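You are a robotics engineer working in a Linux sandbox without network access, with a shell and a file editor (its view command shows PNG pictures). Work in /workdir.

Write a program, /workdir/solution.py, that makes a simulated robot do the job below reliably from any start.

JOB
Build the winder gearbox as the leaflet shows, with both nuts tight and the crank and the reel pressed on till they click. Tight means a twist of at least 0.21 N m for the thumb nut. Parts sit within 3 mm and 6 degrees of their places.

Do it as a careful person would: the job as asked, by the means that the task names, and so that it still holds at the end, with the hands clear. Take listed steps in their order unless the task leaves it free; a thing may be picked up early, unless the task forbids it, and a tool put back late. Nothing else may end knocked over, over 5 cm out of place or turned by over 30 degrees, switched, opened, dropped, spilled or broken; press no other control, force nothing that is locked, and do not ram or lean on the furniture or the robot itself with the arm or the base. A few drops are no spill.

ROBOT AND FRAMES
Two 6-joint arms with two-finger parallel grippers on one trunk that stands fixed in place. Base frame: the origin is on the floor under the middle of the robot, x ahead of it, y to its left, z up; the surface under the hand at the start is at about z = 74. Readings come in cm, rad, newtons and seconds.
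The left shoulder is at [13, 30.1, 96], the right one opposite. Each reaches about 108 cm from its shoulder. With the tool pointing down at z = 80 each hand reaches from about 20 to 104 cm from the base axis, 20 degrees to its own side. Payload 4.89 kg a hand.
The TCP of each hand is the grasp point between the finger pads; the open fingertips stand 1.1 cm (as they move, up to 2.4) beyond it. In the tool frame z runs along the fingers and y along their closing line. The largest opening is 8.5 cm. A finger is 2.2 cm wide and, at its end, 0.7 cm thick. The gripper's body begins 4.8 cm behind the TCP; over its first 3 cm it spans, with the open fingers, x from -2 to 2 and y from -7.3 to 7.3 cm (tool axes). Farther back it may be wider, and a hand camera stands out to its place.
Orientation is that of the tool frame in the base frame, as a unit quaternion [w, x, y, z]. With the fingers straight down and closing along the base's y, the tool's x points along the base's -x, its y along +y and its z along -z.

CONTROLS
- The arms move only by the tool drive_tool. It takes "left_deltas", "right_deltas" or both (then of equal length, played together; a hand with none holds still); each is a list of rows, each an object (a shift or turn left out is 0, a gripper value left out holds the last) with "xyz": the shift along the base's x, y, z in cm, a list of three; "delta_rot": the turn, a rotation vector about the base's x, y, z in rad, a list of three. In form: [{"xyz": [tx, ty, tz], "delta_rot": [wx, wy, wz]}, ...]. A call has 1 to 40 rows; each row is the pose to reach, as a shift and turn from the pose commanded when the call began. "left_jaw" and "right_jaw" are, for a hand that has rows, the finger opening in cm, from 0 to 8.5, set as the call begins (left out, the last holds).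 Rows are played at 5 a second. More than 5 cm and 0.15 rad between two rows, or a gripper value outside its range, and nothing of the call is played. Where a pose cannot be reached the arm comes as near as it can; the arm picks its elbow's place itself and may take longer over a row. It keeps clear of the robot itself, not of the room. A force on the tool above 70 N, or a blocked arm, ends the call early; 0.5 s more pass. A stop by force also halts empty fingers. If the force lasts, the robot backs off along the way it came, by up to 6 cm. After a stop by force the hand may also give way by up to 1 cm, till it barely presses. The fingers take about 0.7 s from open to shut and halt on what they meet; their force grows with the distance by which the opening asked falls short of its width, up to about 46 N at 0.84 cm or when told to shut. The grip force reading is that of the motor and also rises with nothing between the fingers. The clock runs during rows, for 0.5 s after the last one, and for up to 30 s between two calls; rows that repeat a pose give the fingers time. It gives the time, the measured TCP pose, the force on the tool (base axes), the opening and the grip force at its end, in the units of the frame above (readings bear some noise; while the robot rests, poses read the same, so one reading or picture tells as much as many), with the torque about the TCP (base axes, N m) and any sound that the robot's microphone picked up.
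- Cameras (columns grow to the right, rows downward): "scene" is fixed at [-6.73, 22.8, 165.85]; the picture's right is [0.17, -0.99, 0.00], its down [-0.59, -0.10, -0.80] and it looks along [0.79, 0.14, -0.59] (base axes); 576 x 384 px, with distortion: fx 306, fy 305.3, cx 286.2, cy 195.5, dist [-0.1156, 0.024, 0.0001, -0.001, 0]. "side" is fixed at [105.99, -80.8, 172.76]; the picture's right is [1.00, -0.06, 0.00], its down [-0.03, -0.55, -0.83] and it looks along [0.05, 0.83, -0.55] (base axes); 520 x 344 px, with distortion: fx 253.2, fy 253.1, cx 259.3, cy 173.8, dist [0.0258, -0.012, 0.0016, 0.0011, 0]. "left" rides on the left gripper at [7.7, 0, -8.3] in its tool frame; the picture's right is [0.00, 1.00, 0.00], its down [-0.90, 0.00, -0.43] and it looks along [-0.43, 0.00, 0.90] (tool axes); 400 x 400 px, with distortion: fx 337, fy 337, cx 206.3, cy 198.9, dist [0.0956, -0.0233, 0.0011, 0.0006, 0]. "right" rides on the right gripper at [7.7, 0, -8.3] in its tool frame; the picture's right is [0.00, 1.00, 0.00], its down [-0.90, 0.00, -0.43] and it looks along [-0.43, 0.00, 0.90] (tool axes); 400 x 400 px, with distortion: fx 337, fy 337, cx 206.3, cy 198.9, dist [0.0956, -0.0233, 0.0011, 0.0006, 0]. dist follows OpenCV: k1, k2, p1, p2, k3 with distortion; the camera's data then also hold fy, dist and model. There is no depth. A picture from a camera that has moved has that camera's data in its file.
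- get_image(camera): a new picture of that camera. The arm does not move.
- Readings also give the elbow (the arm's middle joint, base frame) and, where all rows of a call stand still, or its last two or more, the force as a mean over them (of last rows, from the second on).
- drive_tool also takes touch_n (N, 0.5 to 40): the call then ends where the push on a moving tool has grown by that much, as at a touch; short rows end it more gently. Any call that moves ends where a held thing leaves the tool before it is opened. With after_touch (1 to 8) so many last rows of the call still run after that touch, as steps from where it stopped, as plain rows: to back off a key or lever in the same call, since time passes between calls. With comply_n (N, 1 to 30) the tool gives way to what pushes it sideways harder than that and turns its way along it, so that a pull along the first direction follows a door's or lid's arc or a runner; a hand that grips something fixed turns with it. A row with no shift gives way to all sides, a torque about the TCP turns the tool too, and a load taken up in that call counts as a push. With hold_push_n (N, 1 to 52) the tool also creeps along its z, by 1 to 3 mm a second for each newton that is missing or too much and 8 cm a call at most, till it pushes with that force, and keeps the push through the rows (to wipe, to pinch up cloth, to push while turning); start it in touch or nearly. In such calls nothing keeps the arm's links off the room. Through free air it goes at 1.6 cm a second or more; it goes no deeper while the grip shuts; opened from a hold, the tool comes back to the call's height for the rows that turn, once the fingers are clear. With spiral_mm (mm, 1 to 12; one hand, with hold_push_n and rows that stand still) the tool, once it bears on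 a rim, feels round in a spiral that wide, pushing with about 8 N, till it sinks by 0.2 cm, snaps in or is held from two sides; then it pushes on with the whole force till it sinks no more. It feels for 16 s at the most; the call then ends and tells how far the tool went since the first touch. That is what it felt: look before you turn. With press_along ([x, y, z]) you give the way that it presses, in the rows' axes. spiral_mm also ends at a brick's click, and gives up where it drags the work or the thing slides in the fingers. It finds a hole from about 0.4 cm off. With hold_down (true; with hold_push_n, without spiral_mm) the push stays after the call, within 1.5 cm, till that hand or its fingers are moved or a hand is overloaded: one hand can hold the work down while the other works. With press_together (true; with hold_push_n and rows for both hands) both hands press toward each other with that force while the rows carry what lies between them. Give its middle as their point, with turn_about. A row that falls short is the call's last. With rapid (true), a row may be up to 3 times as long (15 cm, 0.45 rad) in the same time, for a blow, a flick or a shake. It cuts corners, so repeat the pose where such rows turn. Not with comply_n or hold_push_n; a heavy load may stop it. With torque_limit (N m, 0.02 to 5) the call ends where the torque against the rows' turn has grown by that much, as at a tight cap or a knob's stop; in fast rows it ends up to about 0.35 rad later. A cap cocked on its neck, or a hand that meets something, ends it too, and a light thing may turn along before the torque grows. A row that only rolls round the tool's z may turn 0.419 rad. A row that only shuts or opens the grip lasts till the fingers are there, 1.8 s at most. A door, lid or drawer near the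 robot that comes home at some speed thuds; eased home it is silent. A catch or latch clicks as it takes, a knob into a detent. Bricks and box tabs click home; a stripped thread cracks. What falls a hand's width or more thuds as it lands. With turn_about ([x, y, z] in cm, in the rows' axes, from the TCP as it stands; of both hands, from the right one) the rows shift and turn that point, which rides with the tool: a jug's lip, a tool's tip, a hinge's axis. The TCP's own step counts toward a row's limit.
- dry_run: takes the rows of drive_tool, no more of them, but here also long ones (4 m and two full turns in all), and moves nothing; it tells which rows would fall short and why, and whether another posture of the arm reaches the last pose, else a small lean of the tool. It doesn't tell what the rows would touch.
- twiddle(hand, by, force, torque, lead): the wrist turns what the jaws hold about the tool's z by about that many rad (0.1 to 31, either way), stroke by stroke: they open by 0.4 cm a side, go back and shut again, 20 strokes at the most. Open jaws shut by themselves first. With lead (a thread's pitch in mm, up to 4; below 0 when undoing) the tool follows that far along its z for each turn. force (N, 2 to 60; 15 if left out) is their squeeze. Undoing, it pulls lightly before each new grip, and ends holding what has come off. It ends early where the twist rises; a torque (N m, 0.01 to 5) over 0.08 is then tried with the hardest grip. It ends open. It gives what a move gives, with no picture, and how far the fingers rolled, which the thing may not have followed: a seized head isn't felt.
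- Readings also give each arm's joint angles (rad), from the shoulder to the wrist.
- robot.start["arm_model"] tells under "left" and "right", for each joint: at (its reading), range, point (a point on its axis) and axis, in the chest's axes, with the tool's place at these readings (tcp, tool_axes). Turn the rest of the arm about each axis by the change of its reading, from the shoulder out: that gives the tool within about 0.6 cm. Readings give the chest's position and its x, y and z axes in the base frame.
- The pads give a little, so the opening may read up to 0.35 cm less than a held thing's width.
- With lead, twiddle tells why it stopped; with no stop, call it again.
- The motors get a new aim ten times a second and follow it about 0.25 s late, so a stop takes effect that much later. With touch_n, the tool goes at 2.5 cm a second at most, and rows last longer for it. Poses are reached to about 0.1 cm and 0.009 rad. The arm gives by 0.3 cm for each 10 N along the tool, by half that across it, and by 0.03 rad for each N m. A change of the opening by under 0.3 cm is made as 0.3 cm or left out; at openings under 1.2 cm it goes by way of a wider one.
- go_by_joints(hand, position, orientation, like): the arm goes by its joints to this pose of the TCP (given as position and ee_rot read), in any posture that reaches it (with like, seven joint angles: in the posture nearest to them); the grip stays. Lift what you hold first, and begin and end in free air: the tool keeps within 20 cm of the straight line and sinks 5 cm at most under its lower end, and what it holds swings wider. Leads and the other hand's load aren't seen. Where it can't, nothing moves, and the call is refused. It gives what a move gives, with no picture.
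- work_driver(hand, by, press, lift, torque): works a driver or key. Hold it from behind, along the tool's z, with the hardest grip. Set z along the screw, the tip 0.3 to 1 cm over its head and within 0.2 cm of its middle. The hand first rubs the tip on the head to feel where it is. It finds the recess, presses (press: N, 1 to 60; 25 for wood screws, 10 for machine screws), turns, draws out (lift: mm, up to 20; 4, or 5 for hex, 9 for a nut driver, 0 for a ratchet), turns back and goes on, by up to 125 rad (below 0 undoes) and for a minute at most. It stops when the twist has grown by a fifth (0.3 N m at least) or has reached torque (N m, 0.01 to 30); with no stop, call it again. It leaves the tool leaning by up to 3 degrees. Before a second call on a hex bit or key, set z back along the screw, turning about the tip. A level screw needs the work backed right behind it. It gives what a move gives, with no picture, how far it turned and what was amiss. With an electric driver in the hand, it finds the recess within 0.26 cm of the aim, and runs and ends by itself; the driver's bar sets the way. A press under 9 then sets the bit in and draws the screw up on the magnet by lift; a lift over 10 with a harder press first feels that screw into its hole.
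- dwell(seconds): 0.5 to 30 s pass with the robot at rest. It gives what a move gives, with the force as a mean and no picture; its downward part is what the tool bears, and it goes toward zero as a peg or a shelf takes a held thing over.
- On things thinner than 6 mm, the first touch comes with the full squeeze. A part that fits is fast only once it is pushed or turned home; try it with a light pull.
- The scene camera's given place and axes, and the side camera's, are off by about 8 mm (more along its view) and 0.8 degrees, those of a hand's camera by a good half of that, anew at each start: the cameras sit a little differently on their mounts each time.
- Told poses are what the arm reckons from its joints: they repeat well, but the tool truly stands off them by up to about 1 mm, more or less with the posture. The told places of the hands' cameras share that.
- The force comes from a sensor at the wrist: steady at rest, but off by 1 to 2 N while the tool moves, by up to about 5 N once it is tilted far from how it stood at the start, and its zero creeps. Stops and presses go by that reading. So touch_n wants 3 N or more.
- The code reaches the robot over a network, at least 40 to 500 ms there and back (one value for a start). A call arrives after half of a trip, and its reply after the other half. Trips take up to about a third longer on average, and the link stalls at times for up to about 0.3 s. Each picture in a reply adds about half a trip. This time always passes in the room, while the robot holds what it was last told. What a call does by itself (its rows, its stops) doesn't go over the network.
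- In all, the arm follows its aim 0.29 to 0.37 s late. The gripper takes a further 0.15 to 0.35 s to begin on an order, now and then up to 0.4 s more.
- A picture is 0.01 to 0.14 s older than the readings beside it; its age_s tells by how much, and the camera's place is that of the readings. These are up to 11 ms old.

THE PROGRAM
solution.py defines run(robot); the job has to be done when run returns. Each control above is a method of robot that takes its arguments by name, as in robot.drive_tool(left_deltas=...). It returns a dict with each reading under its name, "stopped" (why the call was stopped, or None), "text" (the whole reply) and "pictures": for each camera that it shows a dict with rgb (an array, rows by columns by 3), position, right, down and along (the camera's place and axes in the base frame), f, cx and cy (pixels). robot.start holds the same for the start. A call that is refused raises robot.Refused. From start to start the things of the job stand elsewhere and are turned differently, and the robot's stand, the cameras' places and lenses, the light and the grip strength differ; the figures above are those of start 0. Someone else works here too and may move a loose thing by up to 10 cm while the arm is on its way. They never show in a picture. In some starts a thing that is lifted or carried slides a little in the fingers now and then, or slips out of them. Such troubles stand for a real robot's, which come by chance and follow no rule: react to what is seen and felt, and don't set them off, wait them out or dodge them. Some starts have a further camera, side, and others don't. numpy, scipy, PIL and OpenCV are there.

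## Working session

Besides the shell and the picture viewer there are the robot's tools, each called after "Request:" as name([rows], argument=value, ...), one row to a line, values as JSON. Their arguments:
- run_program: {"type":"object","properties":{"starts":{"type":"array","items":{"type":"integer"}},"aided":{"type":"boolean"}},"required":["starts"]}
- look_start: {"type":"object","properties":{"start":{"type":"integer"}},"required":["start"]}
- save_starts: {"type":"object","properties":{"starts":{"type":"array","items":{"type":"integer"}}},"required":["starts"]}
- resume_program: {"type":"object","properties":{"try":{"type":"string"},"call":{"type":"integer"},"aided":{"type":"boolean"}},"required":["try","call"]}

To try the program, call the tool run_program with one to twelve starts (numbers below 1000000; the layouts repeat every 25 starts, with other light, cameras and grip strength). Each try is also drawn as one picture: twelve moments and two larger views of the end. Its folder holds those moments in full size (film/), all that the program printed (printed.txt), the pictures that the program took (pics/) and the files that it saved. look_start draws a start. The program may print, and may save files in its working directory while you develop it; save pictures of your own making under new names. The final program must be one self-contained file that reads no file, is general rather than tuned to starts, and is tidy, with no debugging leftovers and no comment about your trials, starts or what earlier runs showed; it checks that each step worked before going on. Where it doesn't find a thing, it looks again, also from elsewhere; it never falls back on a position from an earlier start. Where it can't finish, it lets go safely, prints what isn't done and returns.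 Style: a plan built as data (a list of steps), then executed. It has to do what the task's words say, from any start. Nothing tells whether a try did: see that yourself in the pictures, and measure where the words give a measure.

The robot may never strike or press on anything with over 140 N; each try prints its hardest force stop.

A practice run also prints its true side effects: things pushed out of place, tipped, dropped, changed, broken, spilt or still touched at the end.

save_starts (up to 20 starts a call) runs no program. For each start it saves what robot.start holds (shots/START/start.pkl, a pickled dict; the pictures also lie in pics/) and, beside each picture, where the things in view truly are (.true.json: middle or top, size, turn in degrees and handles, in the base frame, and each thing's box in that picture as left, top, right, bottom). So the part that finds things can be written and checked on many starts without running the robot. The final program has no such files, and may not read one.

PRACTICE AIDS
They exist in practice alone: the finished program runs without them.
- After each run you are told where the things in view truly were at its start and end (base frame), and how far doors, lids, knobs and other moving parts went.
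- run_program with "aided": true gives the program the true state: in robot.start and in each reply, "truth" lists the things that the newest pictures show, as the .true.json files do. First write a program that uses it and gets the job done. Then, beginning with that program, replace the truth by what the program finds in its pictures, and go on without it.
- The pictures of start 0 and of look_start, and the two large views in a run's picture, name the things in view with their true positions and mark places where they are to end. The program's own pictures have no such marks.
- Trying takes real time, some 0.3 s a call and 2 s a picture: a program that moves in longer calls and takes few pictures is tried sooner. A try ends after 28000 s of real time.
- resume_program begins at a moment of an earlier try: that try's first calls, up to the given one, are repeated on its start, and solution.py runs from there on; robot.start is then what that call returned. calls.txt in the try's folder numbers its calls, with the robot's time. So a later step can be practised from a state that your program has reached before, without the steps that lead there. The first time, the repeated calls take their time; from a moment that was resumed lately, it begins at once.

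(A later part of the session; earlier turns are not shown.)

```bash
cd /workdir && ls && ls src dev && wc -l src/*.py
```

```text
dev
pics
runs
shots
solution.py
src
start0
dev:
a.png
b.png
ba.py
bot1.py
bx.sh
c.png
cal.pkl
crops.py
env.py
ex1.py
ex2.py
ex3.py
fing.py
fing2.py
fit.pkl
kin.py
lg.py
lib0.py
m1.py
m2.py
m3.py
m4.py
m5.py
m6.py
mont.py
off.py
ov.py
src_015
t1.py
t_ax.py
t_cal.py
t_col.py
t_cr.py
t_g2.py
t_grasp.py
t_hand.py
t_ins.py
t_moved.py
t_rec.py
t_sur.py
tune.py
xp.py

src:
a_core.py
b_view.py
c_kit.py
d_arm.py
e_parts.py
f_see.py
g_grasp.py
h_bench.py
i_build.py
z_run.py
   98 src/a_core.py
  149 src/b_view.py
  125 src/c_kit.py
  150 src/d_arm.py
  166 src/e_parts.py
  345 src/f_see.py
  198 src/g_grasp.py
   43 src/h_bench.py
  448 src/i_build.py
   17 src/z_run.py
 1739 total
```

```bash
cd /workdir && cat src/a_*.py src/d_*.py
```

```text
"""Builds the winder gearbox of the leaflet with one arm and its hand camera.

Lengths are in cm, angles in rad, forces in N.  Once the base plate is found, all work is
done in the kit's frame: origin on the board under the middle of the plate, x toward the
blue mark, y toward the cover's rest, z up.
"""
import re
from dataclasses import dataclass, replace

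import cv2
import numpy as np
from scipy import ndimage
from scipy.optimize import least_squares
from scipy.spatial.transform import Rotation

# ---------------------------------------------------------------- geometry

X, Y, Z = np.eye(3)
DOWN = np.diag([-1.0, 1.0, -1.0])          # the tool's axes with the fingers straight down


class Trouble(Exception):
    """A step did not go as it should; it may be tried again."""


class Failure(Exception):
    """The job cannot be finished."""


def unit(v):
    v = np.asarray(v, float)
    return v / np.maximum(np.linalg.norm(v, axis=-1, keepdims=True), 1e-12)


def turn(rotvec):
    return Rotation.from_rotvec(rotvec).as_matrix()


def rotvec(matrix):
    return Rotation.from_matrix(matrix).as_rotvec()


def wrap(angle):
    return (angle + np.pi) % (2 * np.pi) - np.pi


def heading(v):
    return np.arctan2(v[..., 1], v[..., 0])


def level(angle):
    """The horizontal unit vector(s) with this heading."""
    return np.stack([np.cos(angle), np.sin(angle), np.zeros_like(angle)], -1)


def swing(a, b):
    """The rotation vector of the shortest turn from direction a to direction b."""
    axis = np.cross(a, b)
    sine = np.linalg.norm(axis)
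    if sine < 1e-9:
        return np.zeros(3) if a @ b > 0 else np.pi * unit(np.cross(a, [0.6, 0.8, 0.1]))
    return axis / sine * np.arctan2(sine, a @ b)


class Pose:
    """A place p and axes R (columns); `a @ b` chains poses, `a(points)` maps points."""

    def __init__(self, p=(0, 0, 0), R=np.eye(3)):
        self.p, self.R = np.array(p, float), np.array(R, float)

    def __matmul__(self, other):
        return Pose(self(other.p), self.R @ other.R)

    def __call__(self, points):
        return np.asarray(points, float) @ self.R.T + self.p

    def local(self, points):
        return (np.asarray(points, float) - self.p) @ self.R

    def inverse(self):
        return Pose(-self.p @ self.R, self.R.T)

    def shifted(self, by):
        return Pose(self.p + by, self.R)

    def turned(self, by, about):
        R = turn(by)
        return Pose(about + R @ (self.p - about), R @ self.R)

    @property
    def axis(self):
        return self.R[:, 2]

    @property
    def tilt(self):
        return np.arccos(np.clip(self.R[2, 2], -1, 1))


# ---------------------------------------------------------------- the arm

FLIP = np.diag([1.0, -1.0, -1.0])          # the tool's axes with the fingers down and the camera toward +x


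def tool_axes(spin, lean=(0, 0, 0)):
    """Fingers down with the camera toward heading `spin`, then tipped by the rotation vector `lean`."""
    return turn(lean) @ turn(spin * Z) @ FLIP


def spin_and_lean(R):
    lean = swing(-Z, R[:, 2])
    return heading((turn(-lean) @ R)[:, 0]), lean


class Arm:
    """One arm with its elbow up, steered in `frame`."""
    LINKS, SIDE, WRIST, TOOL = 81.7, 13.4, 10.0, 24.2      # its lengths
    FOLD, ROLL, LOW = 61.0, 2.95, 11.0                     # the limits of its posture

    def __init__(self, robot, hand):
        self.robot, self.hand = robot, hand
        self.hub_in_base = np.add(robot.start["arm_model"][hand]["point"][0], robot.start["chest position"])
        self.sign = -1.0 if hand == "left" else 1.0
        self.frame, self.mount = Pose(), MOUNT
        self.reply, self.bias, self.sounds = robot.start, np.zeros(3), []
        self.aim_in_base = self.told

    @property
    def told(self):
        w, x, y, z = self.reply[self.hand + "_ee_rot"]
        return Pose(self.reply[self.hand + "_position"], Rotation.from_quat([x, y, z, w]).as_matrix())

    @property
    def pose(self):
        """Where the tool is, as the last reply tells it."""
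        return self.frame.inverse() @ self.told.shifted(self.bias)

    @property
    def aim(self):
        """Where the tool was last sent."""
        return self.frame.inverse() @ self.aim_in_base

    @property
    def hub(self):
        return self.frame.local(self.hub_in_base)

    @property
    def jaw(self):
        return float(self.reply[self.hand + "_gripper_width"])

    @property
    def force(self):
        return np.array(self.reply[self.hand + "_contact_force"]) @ self.frame.R

    @property
    def has_clicked(self):
        return self.sounds[-1:] in (["snap"], ["click"])

    def posture(self, p, R):
        """At these poses: the reach that the arm has to spare, the roll of its last joint and its wrist's height."""
        wrist = p - self.TOOL * R[..., 2] - self.hub
        radius = np.hypot(wrist[..., 0], wrist[..., 1])
        azimuth = heading(wrist) - self.sign * np.arcsin(np.minimum(self.SIDE / radius, 1))
        fifth = unit(np.cross(R[..., 2], level(azimuth + np.pi / 2)))
        fourth = wrist - self.WRIST * fifth
        spare = self.LINKS - np.hypot((fourth * level(azimuth)).sum(-1), fourth[..., 2])
        roll = np.arctan2((fifth * R[..., 1]).sum(-1), -(fifth * R[..., 0]).sum(-1))
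        return spare, roll, fourth[..., 2] + self.hub[2]

    def reaches(self, p, R, margin=0.8):
        spare, roll, height = self.posture(p, R)
        return (spare > margin) & (spare < self.FOLD) & (np.abs(roll) < self.ROLL) & (height > self.LOW)

    def call(self, control, **arguments):
        """Runs a control after which the tool's aim is wherever it has ended."""
        self.reply = getattr(self.robot, control)(**arguments)
        self.aim_in_base = self.told.shifted(self.bias)
        self.listen(self.reply)
        return self.reply

    def listen(self, reply):
        for line in reply["text"].splitlines():
            self.sounds += re.findall(r"snap|click|pop", line.partition("heard:")[2])

    def is_at(self, goal):
        return np.linalg.norm(self.pose.p - goal.p) < 0.5 and np.linalg.norm(rotvec(self.pose.R @ goal.R.T)) < 0.1

    def drive(self, poses, jaw=None, **options):
        """Plays these poses as rows; tells why the call was stopped, if it was."""
        start, goals = self.aim_in_base, [self.frame @ pose for pose in poses]
        options[self.hand + "_deltas"] = [{"xyz": (goal.p - start.p).tolist(),
                                           "delta_rot": rotvec(goal.R @ start.R.T).tolist()} for goal in goals]
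        if jaw is not None:
            options[self.hand + "_jaw"] = float(np.clip(jaw, 0, 8.5))
        stopped = self.call("drive_tool", **options)["stopped"]
        if not stopped and "hold_push_n" not in options and self.is_at(poses[-1]):
            self.aim_in_base = goals[-1]
        return stopped

    def push(self, poses, force, **options):
        """Plays these poses while pushing with this force, and then eases off till the tool barely presses."""
        self.drive(poses, hold_push_n=force, **options)
        for _ in range(6):
            if self.force[2] < 3:
                break
            self.drive([self.aim.shifted(0.04 * self.force[2] * Z)] * 2)
            self.aim_in_base = self.told.shifted(self.bias)

    def path(self, start, goal, step, twist=0.13):
        """Rows from start to goal that roll the tool the way round which its last joint allows."""
        (spin0, lean0), (spin1, lean1) = spin_and_lean(start.R), spin_and_lean(goal.R)
        roll = self.posture(start.p, start.R)[1] - self.posture(goal.p, goal.R)[1]
        spin = wrap(spin1 - spin0)
        if abs(spin) > 0.3:
            spin = roll + wrap(spin - roll)
        count = np.linalg.norm(goal.p - start.p) / step, (abs(spin) + np.linalg.norm(lean1 - lean0)) / twist
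        count = max(1, int(np.ceil(max(count))))
        return [Pose(start.p + t * (goal.p - start.p), tool_axes(spin0 + t * spin, lean0 + t * (lean1 - lean0)))
                for t in np.arange(1, count + 1) / count]

    def go(self, *goals, jaw=None, step=3.5, settle=1, **options):
        """Moves straight from goal to goal; tells why it was stopped, if it was."""
        rows, start = [], self.aim
        for goal in goals:
            rows += self.path(start, goal, step)
            start = goal
        rows += [start] * settle
        while rows:
            turned = np.cumsum([np.linalg.norm(rotvec(b.R @ a.R.T)) for a, b in zip([self.aim] + rows, rows)])
            count = min(40, int(np.sum(turned < 2.8)))
            stopped = self.drive(rows[:count], jaw, **options)
            if stopped:
                return stopped
            rows = rows[count:]
        return None

    def set_jaw(self, jaw):
        return self.drive([self.aim] * 2, jaw)

    def look(self):
        """A picture from the hand's camera; the tool must rest in free air."""
        reply = self.robot.get_image(camera=self.hand)
        self.listen(reply)
        view = View(reply["pictures"][self.hand], self.jaw, self.frame, self.mount)
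        self.bias = view.tool_in_base.p - self.told.p
        self.aim_in_base = view.tool_in_base
        return view
```

```bash
cd /workdir && cat src/i_*.py src/z_*.py
```

```text
# ---------------------------------------------------------------- the work

@dataclass(eq=False)
class Step:
    """Something to be done, by the builder's method `action`, with a part on the plate's middle line."""
    action: str
    kind: Kind
    x: float
    seat: float                 # the height of the part's underside when it has been lowered
    entry: float = None         # and when it meets its hole or shaft

    def __str__(self):
        return f"{self.action.replace('_', ' ')} the {self.kind.name} at x = {self.x:+.1f} cm"

    def tool(self, grip, height):
        """The tool's pose with the part's underside at this height."""
        return Pose([self.x, 0, height], grip.upright) @ grip.tool


SCOUTING = ((0, 0, 0), (0, -0.35, 0), (0.4, 0, 0), (-0.4, 0, 0), (0, 0.3, 0))      # leans of the hand
PLATE_VIEWS = ((-1.57, 0.0, 30, 8.5), (-1.57, 0.35, 26, 2.0), (0.0, -0.26, 25, 4.0), (1.57, 0.0, 25, 8.5))
SURVEY = ((-32, -4), (-32, 10), (-11, 16), (-11, -4), (11, -4), (11, 16), (31, 14), (31, -4))
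# Rounds of a search: the camera's spin in a new survey, the rating worth a closer look, and the rating to be reached.
SEARCHES = ((None, 0.64, SURE), (0.0, MAYBE, SURE), (0.8, MAYBE, 0.6), (-0.8, MAYBE, 0.55))
TIGHT, THREAD, THREAD_ANGLE = 0.3, 1.25, 37.5       # a nut's twist in N m, its pitch in mm, and its way down


def find_kit(robot):
    """Looks for the plate with both hands; gives the arm on its side, steered in the kit's frame."""
    arms = sorted((Arm(robot, hand) for hand in ("left", "right")), key=lambda arm: -abs(arm.aim.p[1]))
    for arm in arms:
        start, side = arm.aim, -arm.sign
        arm.go(start.shifted(max(106 - start.p[2], 0) * Z), Pose([45, 35 * side, 106], DOWN), settle=2)
    for lean in SCOUTING:
        for arm in arms:
            arm.go(Pose(arm.aim.p, turn(lean) @ DOWN), settle=2)
            frame = spot_plate(arm.look(), 77.0)
            if frame:
                arm = min(arms, key=lambda arm: np.linalg.norm(arm.hub - frame.p))
                arm.frame = frame
                return arm
    raise Failure("the base plate is nowhere to be seen")


class Builder:
    ATTEMPTS = 10

    def __init__(self, arm, plan):
        self.arm, self.bench = arm, Bench()
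        self.unplaced = [step for step in plan if step.entry]
        self.hue = self.grip = None
        self.mislaid = None     # the part that is to be looked for if the hand turns out to be empty
        self.tried = []         # the tool's poses at the grips made in this step
        self.alarms = 0         # how often a picture has shown in this step that the part has moved

    # ---- moving

    def move(self, *goals, **options):
        """Moves through free air."""
        stopped = self.arm.go(*goals, **options)
        if stopped:
            raise Trouble(f"a move was cut short ({stopped.split(';')[0]})")

    def room(self, terrain, poses):
        """The least height of the hand and its load over everything, at these poses."""
        p, R = np.array([pose.p for pose in poses]), np.array([pose.R for pose in poses])
        room = terrain.room(p, R, (self.arm.jaw,) if self.grip else (1.0, 4.5, 8.5), terrain.WIDE).min()
        return min(room, terrain.above(carried(p, R, self.grip.load), terrain.WIDE).min() - 0.7) if self.grip else room

    def raised(self, pose, height=-np.inf):
        """The pose at this height or above, drawn in toward the shoulder until the arm reaches it."""
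        pose = pose.shifted(max(height - pose.p[2], 0) * Z)
        inward = level(heading(self.arm.hub - pose.p))
        while self.arm.posture(pose.p, pose.R)[0] < 0.5:
            pose = pose.shifted(0.2 * inward)
        return pose

    def travel(self, goal, jaw=None):
        """Goes up, across and down to the goal, no higher than is needed."""
        terrain, start = self.bench.terrain(), self.arm.aim
        for height in np.arange(min(start.p[2], goal.p[2], 35), 36, 1.0):
            over_start, over_goal = self.raised(start, height), self.raised(goal, height)
            if self.room(terrain, [over_start] + self.arm.path(over_start, over_goal, 1.0)) > 1.0:
                break
        if over_start.p[2] > start.p[2] + 0.1:
            self.move(over_start, settle=0)
        self.move(over_goal, over_goal, goal, jaw=jaw, settle=2)
        if not self.arm.is_at(goal):
            raise Trouble("the arm fell short of its goal")

    def backed_off(self, tool, jaw, least):
        """The nearest pose back along the fingers at which the hand is above everything."""
        terrain = self.bench.terrain()
        for back in np.arange(least, 9, 0.5):
            pose = tool.shifted(-back * tool.axis)
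            if terrain.room(pose.p, pose.R, (jaw,), terrain.LOOSE) > 0.6:
                break
        return self.raised(pose)

    def withdraw(self):
        """Draws the open fingers back."""
        arm = self.arm
        self.move(self.raised(arm.aim.shifted(-arm.aim.axis)), step=0.5, settle=0)
        self.move(self.backed_off(arm.aim, arm.jaw, 2.0), step=1.5)

    # ---- looking

    def look(self):
        view = self.arm.look()
        add_colours(view, self.hue)
        return view

    def view(self, target, distance, pixel=(206, 160), spin=0.0):
        """Takes a picture that shows the target at this pixel, from as near this distance and as plumb as can be."""
        arm, terrain = self.arm, self.bench.terrain()
        outward = level(heading(target - arm.hub))
        ray = arm.mount.R @ unit([(pixel[0] - 206) / 337, (pixel[1] - 199) / 337, 1])
        for farther in np.arange(0, 14, 2):
            for lean in np.radians([*range(0, 50, 5), *range(-5, -40, -5)]):
                R = tool_axes(heading(-outward) + spin, lean * np.cross(outward, Z))
                pose = Pose(target - R @ (arm.mount.p + (distance + farther) * ray), R)
                if arm.reaches(pose.p, R, 1.5) and self.room(terrain, [pose]) > 2:
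                    self.travel(pose, 8.5)
                    return self.look()
        return None

    def measure_kit(self):
        """Finds the kit's frame and the camera's mount exactly."""
        arm, views = self.arm, []
        for spin, pitch, distance, jaw in PLATE_VIEWS:
            R = tool_axes(spin) @ turn(-pitch * Y)
            self.move(Pose(PLATE_TOP * Z - R @ (MOUNT.p + distance * MOUNT.axis), R), jaw=jaw, settle=2)
            views.append(arm.look())
            if len(views) == 1:
                arm.frame = arm.frame @ (spot_plate(views[0], PLATE_TOP) or Pose())
        frame, mount, quality = calibrate(views, arm.frame, MOUNT)
        if quality < 0.5:
            raise Trouble("the base plate could not be measured")
        arm.frame, arm.mount, self.hue = frame, mount, wood_hue(views)

    def kinds(self, wanted):
        """The kinds to look out for; the axles and the cover have their holders, unless one is being searched for."""
        left = dict.fromkeys(step.kind for step in self.unplaced)
        return [kind for kind in left if kind not in (AXLE, COVER) or kind is wanted]

    def survey(self, wanted=None, spin=0.0):
        """Looks over the whole board and its surroundings."""
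        views = list(filter(None, (self.view(np.array([x, y, 0.0]), 33, spin=spin) for x, y in SURVEY)))
        for view in views:
            self.bench.notice([view], self.kinds(wanted))
        self.bench.clutter = spot_clutter(views, [FIXTURES] + self.bench.fitted + self.bench.loose)

    def look_round(self, thing):
        """Looks over the surroundings of the place where a part has gone missing."""
        view = self.view(thing.middle * [1, 1, 0], 33)
        if view:
            self.bench.notice([view], self.kinds(thing.kind), thing.middle, 16.0)

    def inspect(self, thing, spin, sure):
        """Looks at a part from near by, from two sides; gives it, if it is there, and the views."""
        distance, apart = (34, 30) if thing.kind is COVER else (20, 100)
        views = [self.view(thing.middle, distance, (206 + side * apart, 170), spin) for side in (-1, 1)]
        if not all(views):
            return None, []
        self.bench.notice(views, self.kinds(thing.kind), thing.middle, 5.0)
        found = [other for other in self.bench.loose if other.kind is thing.kind and other.score > sure
                 and np.linalg.norm(other.middle - thing.middle) < 1.5]
        return (found[0] if found else None), views

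    def find(self, kind):
        """A loose part of this kind, freshly seen, and the views that show it."""
        for spin, worth, sure in SEARCHES:
            if spin is not None:
                self.survey(kind, spin)
            doubted = []
            for _ in range(6):
                rest = [thing for thing in self.bench.loose if thing.kind is kind and thing.score > worth
                        and all(np.linalg.norm(thing.middle - spot) > 1.5 for spot in doubted)]
                if not rest:
                    break
                likely = max(rest, key=lambda thing: min(thing.score, 0.75)
                             - 0.001 * np.linalg.norm(thing.middle - self.arm.aim.p))
                thing, views = (likely, []) if likely.is_racked else self.inspect(likely, spin or 0.0, sure)
                if thing:
                    return thing, views
                doubted.append(likely.middle)
                if likely.score > SURE:
                    self.look_round(likely)
        raise Failure(f"no {kind.name} is to be seen")

    def alarm(self, message):
        """Acts on what a picture seems to show, unless pictures keep crying wolf."""
        self.alarms += 1
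        if self.alarms <= 3:
            raise Trouble(message)

    # ---- handling

    @property
    def is_holding(self):
        return self.grip is not None and self.arm.jaw > 0.3

    @property
    def held(self):
        """The part in the fingers, where the grip puts it."""
        return Thing(self.grip.kind, self.arm.pose @ self.grip.tool.inverse())

    def pick(self, step):
        """Takes a part for this step."""
        arm = self.arm
        seen, views = self.find(step.kind)

        def surcharge(thing, grip):
            tool, places = thing.pose @ grip.tool, [step.tool(grip, height) for height in (step.seat, step.entry + 2)]
            if grip.is_true and not all(arm.reaches(place.p, place.R) for place in places):
                return np.inf
            return sum(2 * np.exp(-np.linalg.norm(rotvec(tool.R @ tried.R.T)) / 0.6)
                       for tried in self.tried if np.linalg.norm(tool.p - tried.p) < 3)

        thing, grip = choose_grip(seen, self.bench.terrain(seen), arm, surcharge)
        self.mislaid = seen
        self.tried.append(thing.pose @ grip.tool)
        self.travel(self.backed_off(thing.pose @ grip.tool, grip.opening, 3.0), grip.opening)
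        view = self.look()
        if views:
            if rating([view], thing.kind, refine([view], thing.kind, thing.pose, UPRIGHT)) < MAYBE - 0.1:
                self.alarm(f"the {thing.kind.name} is no longer where it was")
            elif thing.is_flat:
                thing.pose = refine([view], thing.kind, thing.pose, UPRIGHT)
            else:
                thing.pose = refine(views + [view], thing.kind, thing.pose, ANYHOW / 2)
        tool = thing.pose @ grip.tool
        self.move(self.raised(tool.shifted(-3 * tool.axis)), settle=0)
        arm.go(tool, step=0.5, touch_n=6)
        if np.linalg.norm(arm.pose.p - tool.p) > 0.3:
            raise Trouble(f"the fingers did not get down to the {thing.kind.name}")
        arm.set_jaw(0)
        if not (arm.jaw > 0.4 if grip.is_rough else -0.4 < arm.jaw - grip.width < 0.2):
            raise Trouble(f"the fingers closed to {arm.jaw:.2f} cm, which is not the {thing.kind.name}")
        self.bench.forget(seen)
        self.grip = replace(grip, tool=thing.pose.inverse() @ arm.pose, width=arm.jaw)
        self.move(self.raised(arm.aim, arm.aim.p[2] + 1.5), step=0.5, settle=0)

    def resting_place(self):
        """The part's pose on a free spot of the board where the hand can put it down and take it again."""
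        arm, grip, terrain = self.arm, self.grip, self.bench.terrain()
        if grip.kind is COVER:
            return Pose(COVER_REST, grip.upright)
        lean = turn(swing(grip.up, Z))
        lowest = min((grip.kind.cloud @ grip.up).min(), (grip.tool(finger_points(grip.width)) @ grip.up).min())
        spots = np.array([[x, y, 0] for x in np.arange(-28, 29, 2.0) for y in np.arange(-5, 14, 2.0)])
        things = [FIXTURES] + self.bench.fitted + self.bench.clutter + self.bench.loose
        free = np.min([thing.distance(spots + 0.5 * Z) for thing in things], 0)
        cost = -np.minimum(free, grip.kind.radius + 4) + 0.03 * np.linalg.norm(spots - arm.aim.p, axis=1)
        for spot in spots[np.argsort(cost)]:
            poses = [Pose(spot - lowest * Z - turn(a * Z) @ lean @ grip.kind.middle * [1, 1, 0], turn(a * Z) @ lean)
                     for a in np.arange(0, 6.2, np.pi / 8)]
            for pose in sorted(poses, key=lambda pose: np.linalg.norm(rotvec((pose @ grip.tool).R @ arm.aim.R.T))):
                tool = pose @ grip.tool
                way = np.array([tool.p - back * tool.axis + 0.15 * Z for back in (0, 1.5, 3, 4.5)])
                axes = np.array([tool.R] * len(way))
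                if (arm.reaches(way, axes, 2).all() and arm.reaches(spot + 6 * Z, tool_axes(0), 2)
                        and terrain.room(way, axes, (grip.width, grip.opening), terrain.WIDE).min() > -0.1):
                    return pose
        raise Trouble(f"there is no free spot to put the {grip.kind.name} down")

    def put_down(self):
        """Stands the held part on the board, to take it anew."""
        arm, grip = self.arm, self.grip
        tool = self.resting_place() @ grip.tool
        self.travel(self.raised(tool.shifted(2.5 * Z)))
        arm.go(tool.shifted(-0.5 * Z), step=0.25, touch_n=4)
        self.bench.loose.append(self.held)
        self.grip = self.mislaid = None
        arm.set_jaw(grip.opening)
        self.withdraw()

    def fetch(self, step):
        """Gets a part for this step truly into the fingers, standing it up first if it lies or leans."""
        for _ in range(4):
            self.pick(step)
            if self.grip.is_true:
                return
            self.put_down()
        raise Trouble(f"the {step.kind.name} will not stand upright")

    def lower(self, step):
        """Carries the held part over its place and lowers it to its seat."""
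        arm, grip = self.arm, self.grip
        self.travel(step.tool(grip, step.entry + 1.8))
        view = self.look()
        if step.kind is not AXLE and has_slid(view, step.kind, view.tool @ grip.tool.inverse()):
            self.alarm(f"the {step.kind.name} has slid in the fingers")
        arm.sounds.clear()
        arm.go(step.tool(grip, step.entry + 0.5), step=0.45, touch_n=5, settle=0)
        for attempt in range(4):
            arm.go(arm.aim.shifted((step.seat - 0.35 - self.held.pose.p[2]) * Z), step=0.2, touch_n=5)
            if self.is_down(step, 0.15):
                return
            if step.kind.meshes and self.held.pose.p[2] < step.seat + 1.2 and attempt != 2:
                self.mesh()
            else:
                arm.push([arm.aim] * 3, 15 if step.kind is AXLE else 10, spiral_mm=6 if attempt else 4,
                         press_along=(arm.frame.R @ -Z).tolist())
            if self.is_down(step, 0.7 if step.kind is AXLE and attempt else 0.15):
                return
            if np.hypot(*(self.held.pose.p - step.x * X)[:2]) > 0.8:
                break
        raise Trouble(f"the {step.kind.name} does not go down onto its seat")

    def is_down(self, step, slack):
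        """Whether the part is on its seat, or has left the fingers when its shaft could guide it there."""
        height = self.held.pose.p[2]
        if not self.is_holding and height > step.entry - 0.5:
            raise Trouble(f"the {step.kind.name} has slipped out of the fingers")
        return height < step.seat + slack or not self.is_holding

    def mesh(self):
        """Rocks a gear that stands on its neighbour's teeth, under a light push."""
        arm, middle = self.arm, self.held.pose.p
        angles = 0.15 * np.sin(np.linspace(0, 2 * np.pi, 17))
        arm.push([arm.aim.turned(angle * Z, middle) for angle in angles], 5)

    def let_go(self, step):
        """Leaves the part in its place."""
        grip, self.grip, self.mislaid = self.grip, None, None
        self.unplaced.remove(step)
        self.bench.fitted.append(Thing(grip.kind, Pose([step.x, 0, step.seat], grip.upright)))
        self.arm.set_jaw(grip.opening)
        self.withdraw()

    def twiddle(self, angle):
        """Turns the nut down, or up for an angle below 0; gives how far it went and whether it came to a stop."""
        arm, turned = self.arm, 0.0
        while turned < abs(angle):
            reply = arm.call("twiddle", hand=arm.hand, by=12.5 * np.sign(angle), force=15, torque=TIGHT,
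                             lead=THREAD * np.sign(angle))
            if reply["stopped"]:
                return turned, reply["stopped"]
            turned += 12.5
        return turned, None

    # ---- the actions of the plan

    def fit(self, step):
        if step in self.unplaced:
            self.fetch(step)
            self.lower(step)
            self.let_go(step)

    def screw_on(self, step):
        if step in self.unplaced:
            self.fetch(step)
            self.lower(step)
            turned, stopped = self.twiddle(2 * THREAD_ANGLE)
            if "torque" not in str(stopped) or turned < 0.6 * THREAD_ANGLE:
                self.twiddle(-turned - 25)
                self.arm.set_jaw(0)
                raise Trouble("the nut did not run down and come tight")
            self.let_go(step)

    def press_home(self, step):
        """Presses on the part with the finger tips, harder and harder, till it clicks."""
        arm = self.arm
        top = Pose([step.x, 0, step.seat + step.kind.solids[0].head[0, 2] + finger_tip(0)], tool_axes(0))
        for force in (22, 32, 42, 52):
            if arm.has_clicked:
                break
            self.travel(top.shifted(1.5 * Z), 0)
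            arm.go(top.shifted(-0.3 * Z), step=0.3, touch_n=5)
            arm.push([arm.aim] * 12, force)
            self.move(arm.aim.shifted(1.5 * Z), step=0.75)
        if not arm.has_clicked:
            raise Trouble(f"the {step.kind.name} does not click")

    def line_up(self, step):
        """Turns the crank, if need be, till its arm points at the reel."""
        arm, hub = self.arm, np.array([step.x, 0, step.seat])
        for _ in range(3):
            angle = crank_angle(self.view(hub + 2 * X, 17), hub)
            if abs(angle) < 0.04:
                return
            tool = Pose(hub + (0.35 + finger_tip(2.2)) * Z, tool_axes(angle))
            self.travel(tool.shifted(3.5 * Z), 4.0)
            self.move(tool, step=0.5, touch_n=6)
            arm.set_jaw(0)
            arm.go(Pose(tool.p, tool_axes(0)), settle=2, torque_limit=0.5)
            arm.set_jaw(4.0)
            self.withdraw()

    # ---- running the plan

    def recover(self):
        """After a mishap: puts down what the hand still holds, or else looks for what it has lost."""
        arm = self.arm
        if self.is_holding:
            self.move(self.raised(arm.aim, arm.aim.p[2] + 2), step=1.0)
            self.put_down()
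            return
        if self.grip:
            self.mislaid, self.grip = self.held, None
        arm.set_jaw(arm.jaw + 1.5)
        self.withdraw()
        if self.mislaid:
            mislaid, self.mislaid = self.mislaid, None
            mislaid.score = MAYBE + 0.01
            self.look_round(mislaid)

    def persist(self, name, action, *arguments):
        """Runs an action till it has gone through without a mishap."""
        self.tried, self.alarms = [], 0
        for attempt in range(self.ATTEMPTS):
            try:
                if attempt:
                    self.recover()
                return action(*arguments)
            except (Trouble, self.arm.robot.Refused) as trouble:
                print(f"{name}: {trouble}")
        raise Failure("too many attempts have failed")

    def stand_clear(self):
        """Puts down what the hand holds, and lifts it well away."""
        if self.grip:
            self.recover()
        self.move(self.raised(self.arm.aim, 25), jaw=self.arm.jaw)


A1, A2, A3, A4 = AXLE_X
PLAN = [
    *(Step("fit", AXLE, x, seat=0.8, entry=2.0) for x in AXLE_X),
    Step("fit", CRANK_GEAR, A1, seat=2.0, entry=5.8),
    Step("fit", SHORT_SPACER, A3, seat=2.0, entry=5.8),
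    Step("fit", LONG_SPACER, A4, seat=2.0, entry=5.8),
    Step("fit", DOUBLE_GEAR, A2, seat=2.0, entry=5.8),
    Step("fit", DOUBLE_GEAR, A3, seat=3.0, entry=5.8),
    Step("fit", SHORT_SPACER, A2, seat=4.0, entry=5.8),
    Step("fit", REEL_GEAR, A4, seat=4.0, entry=5.8),
    *(Step("fit", PILLAR, x, seat=2.0, entry=7.2) for x in STUD_X),
    Step("fit", COVER, 0.0, seat=5.1, entry=7.2),
    *(Step("screw_on", NUT, x, seat=6.45, entry=7.2) for x in STUD_X),
    Step("fit", CRANK, A1, seat=6.25, entry=7.1),
    Step("press_home", CRANK, A1, seat=6.1),
    Step("fit", REEL, A4, seat=6.25, entry=7.1),
    Step("press_home", REEL, A4, seat=6.1),
    Step("line_up", CRANK, A1, seat=6.1),
]


def run(robot):
    builder, to_do = None, list(PLAN)
    try:
        builder = Builder(find_kit(robot), PLAN)
        builder.persist("measure the kit", builder.measure_kit)
        builder.persist("look over the bench", builder.survey)
        while to_do:
            builder.persist(to_do[0], getattr(builder, to_do[0].action), to_do[0])
            to_do.pop(0)
        print("The gearbox is built.")
    except Failure as failure:
        print(f"Giving up: {failure}. Not done:", "; ".join(map(str, to_do)))
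    if builder:
        try:
            builder.persist("stand clear", builder.stand_clear)
        except Failure:
            print("The hand could not be drawn clear.")
```

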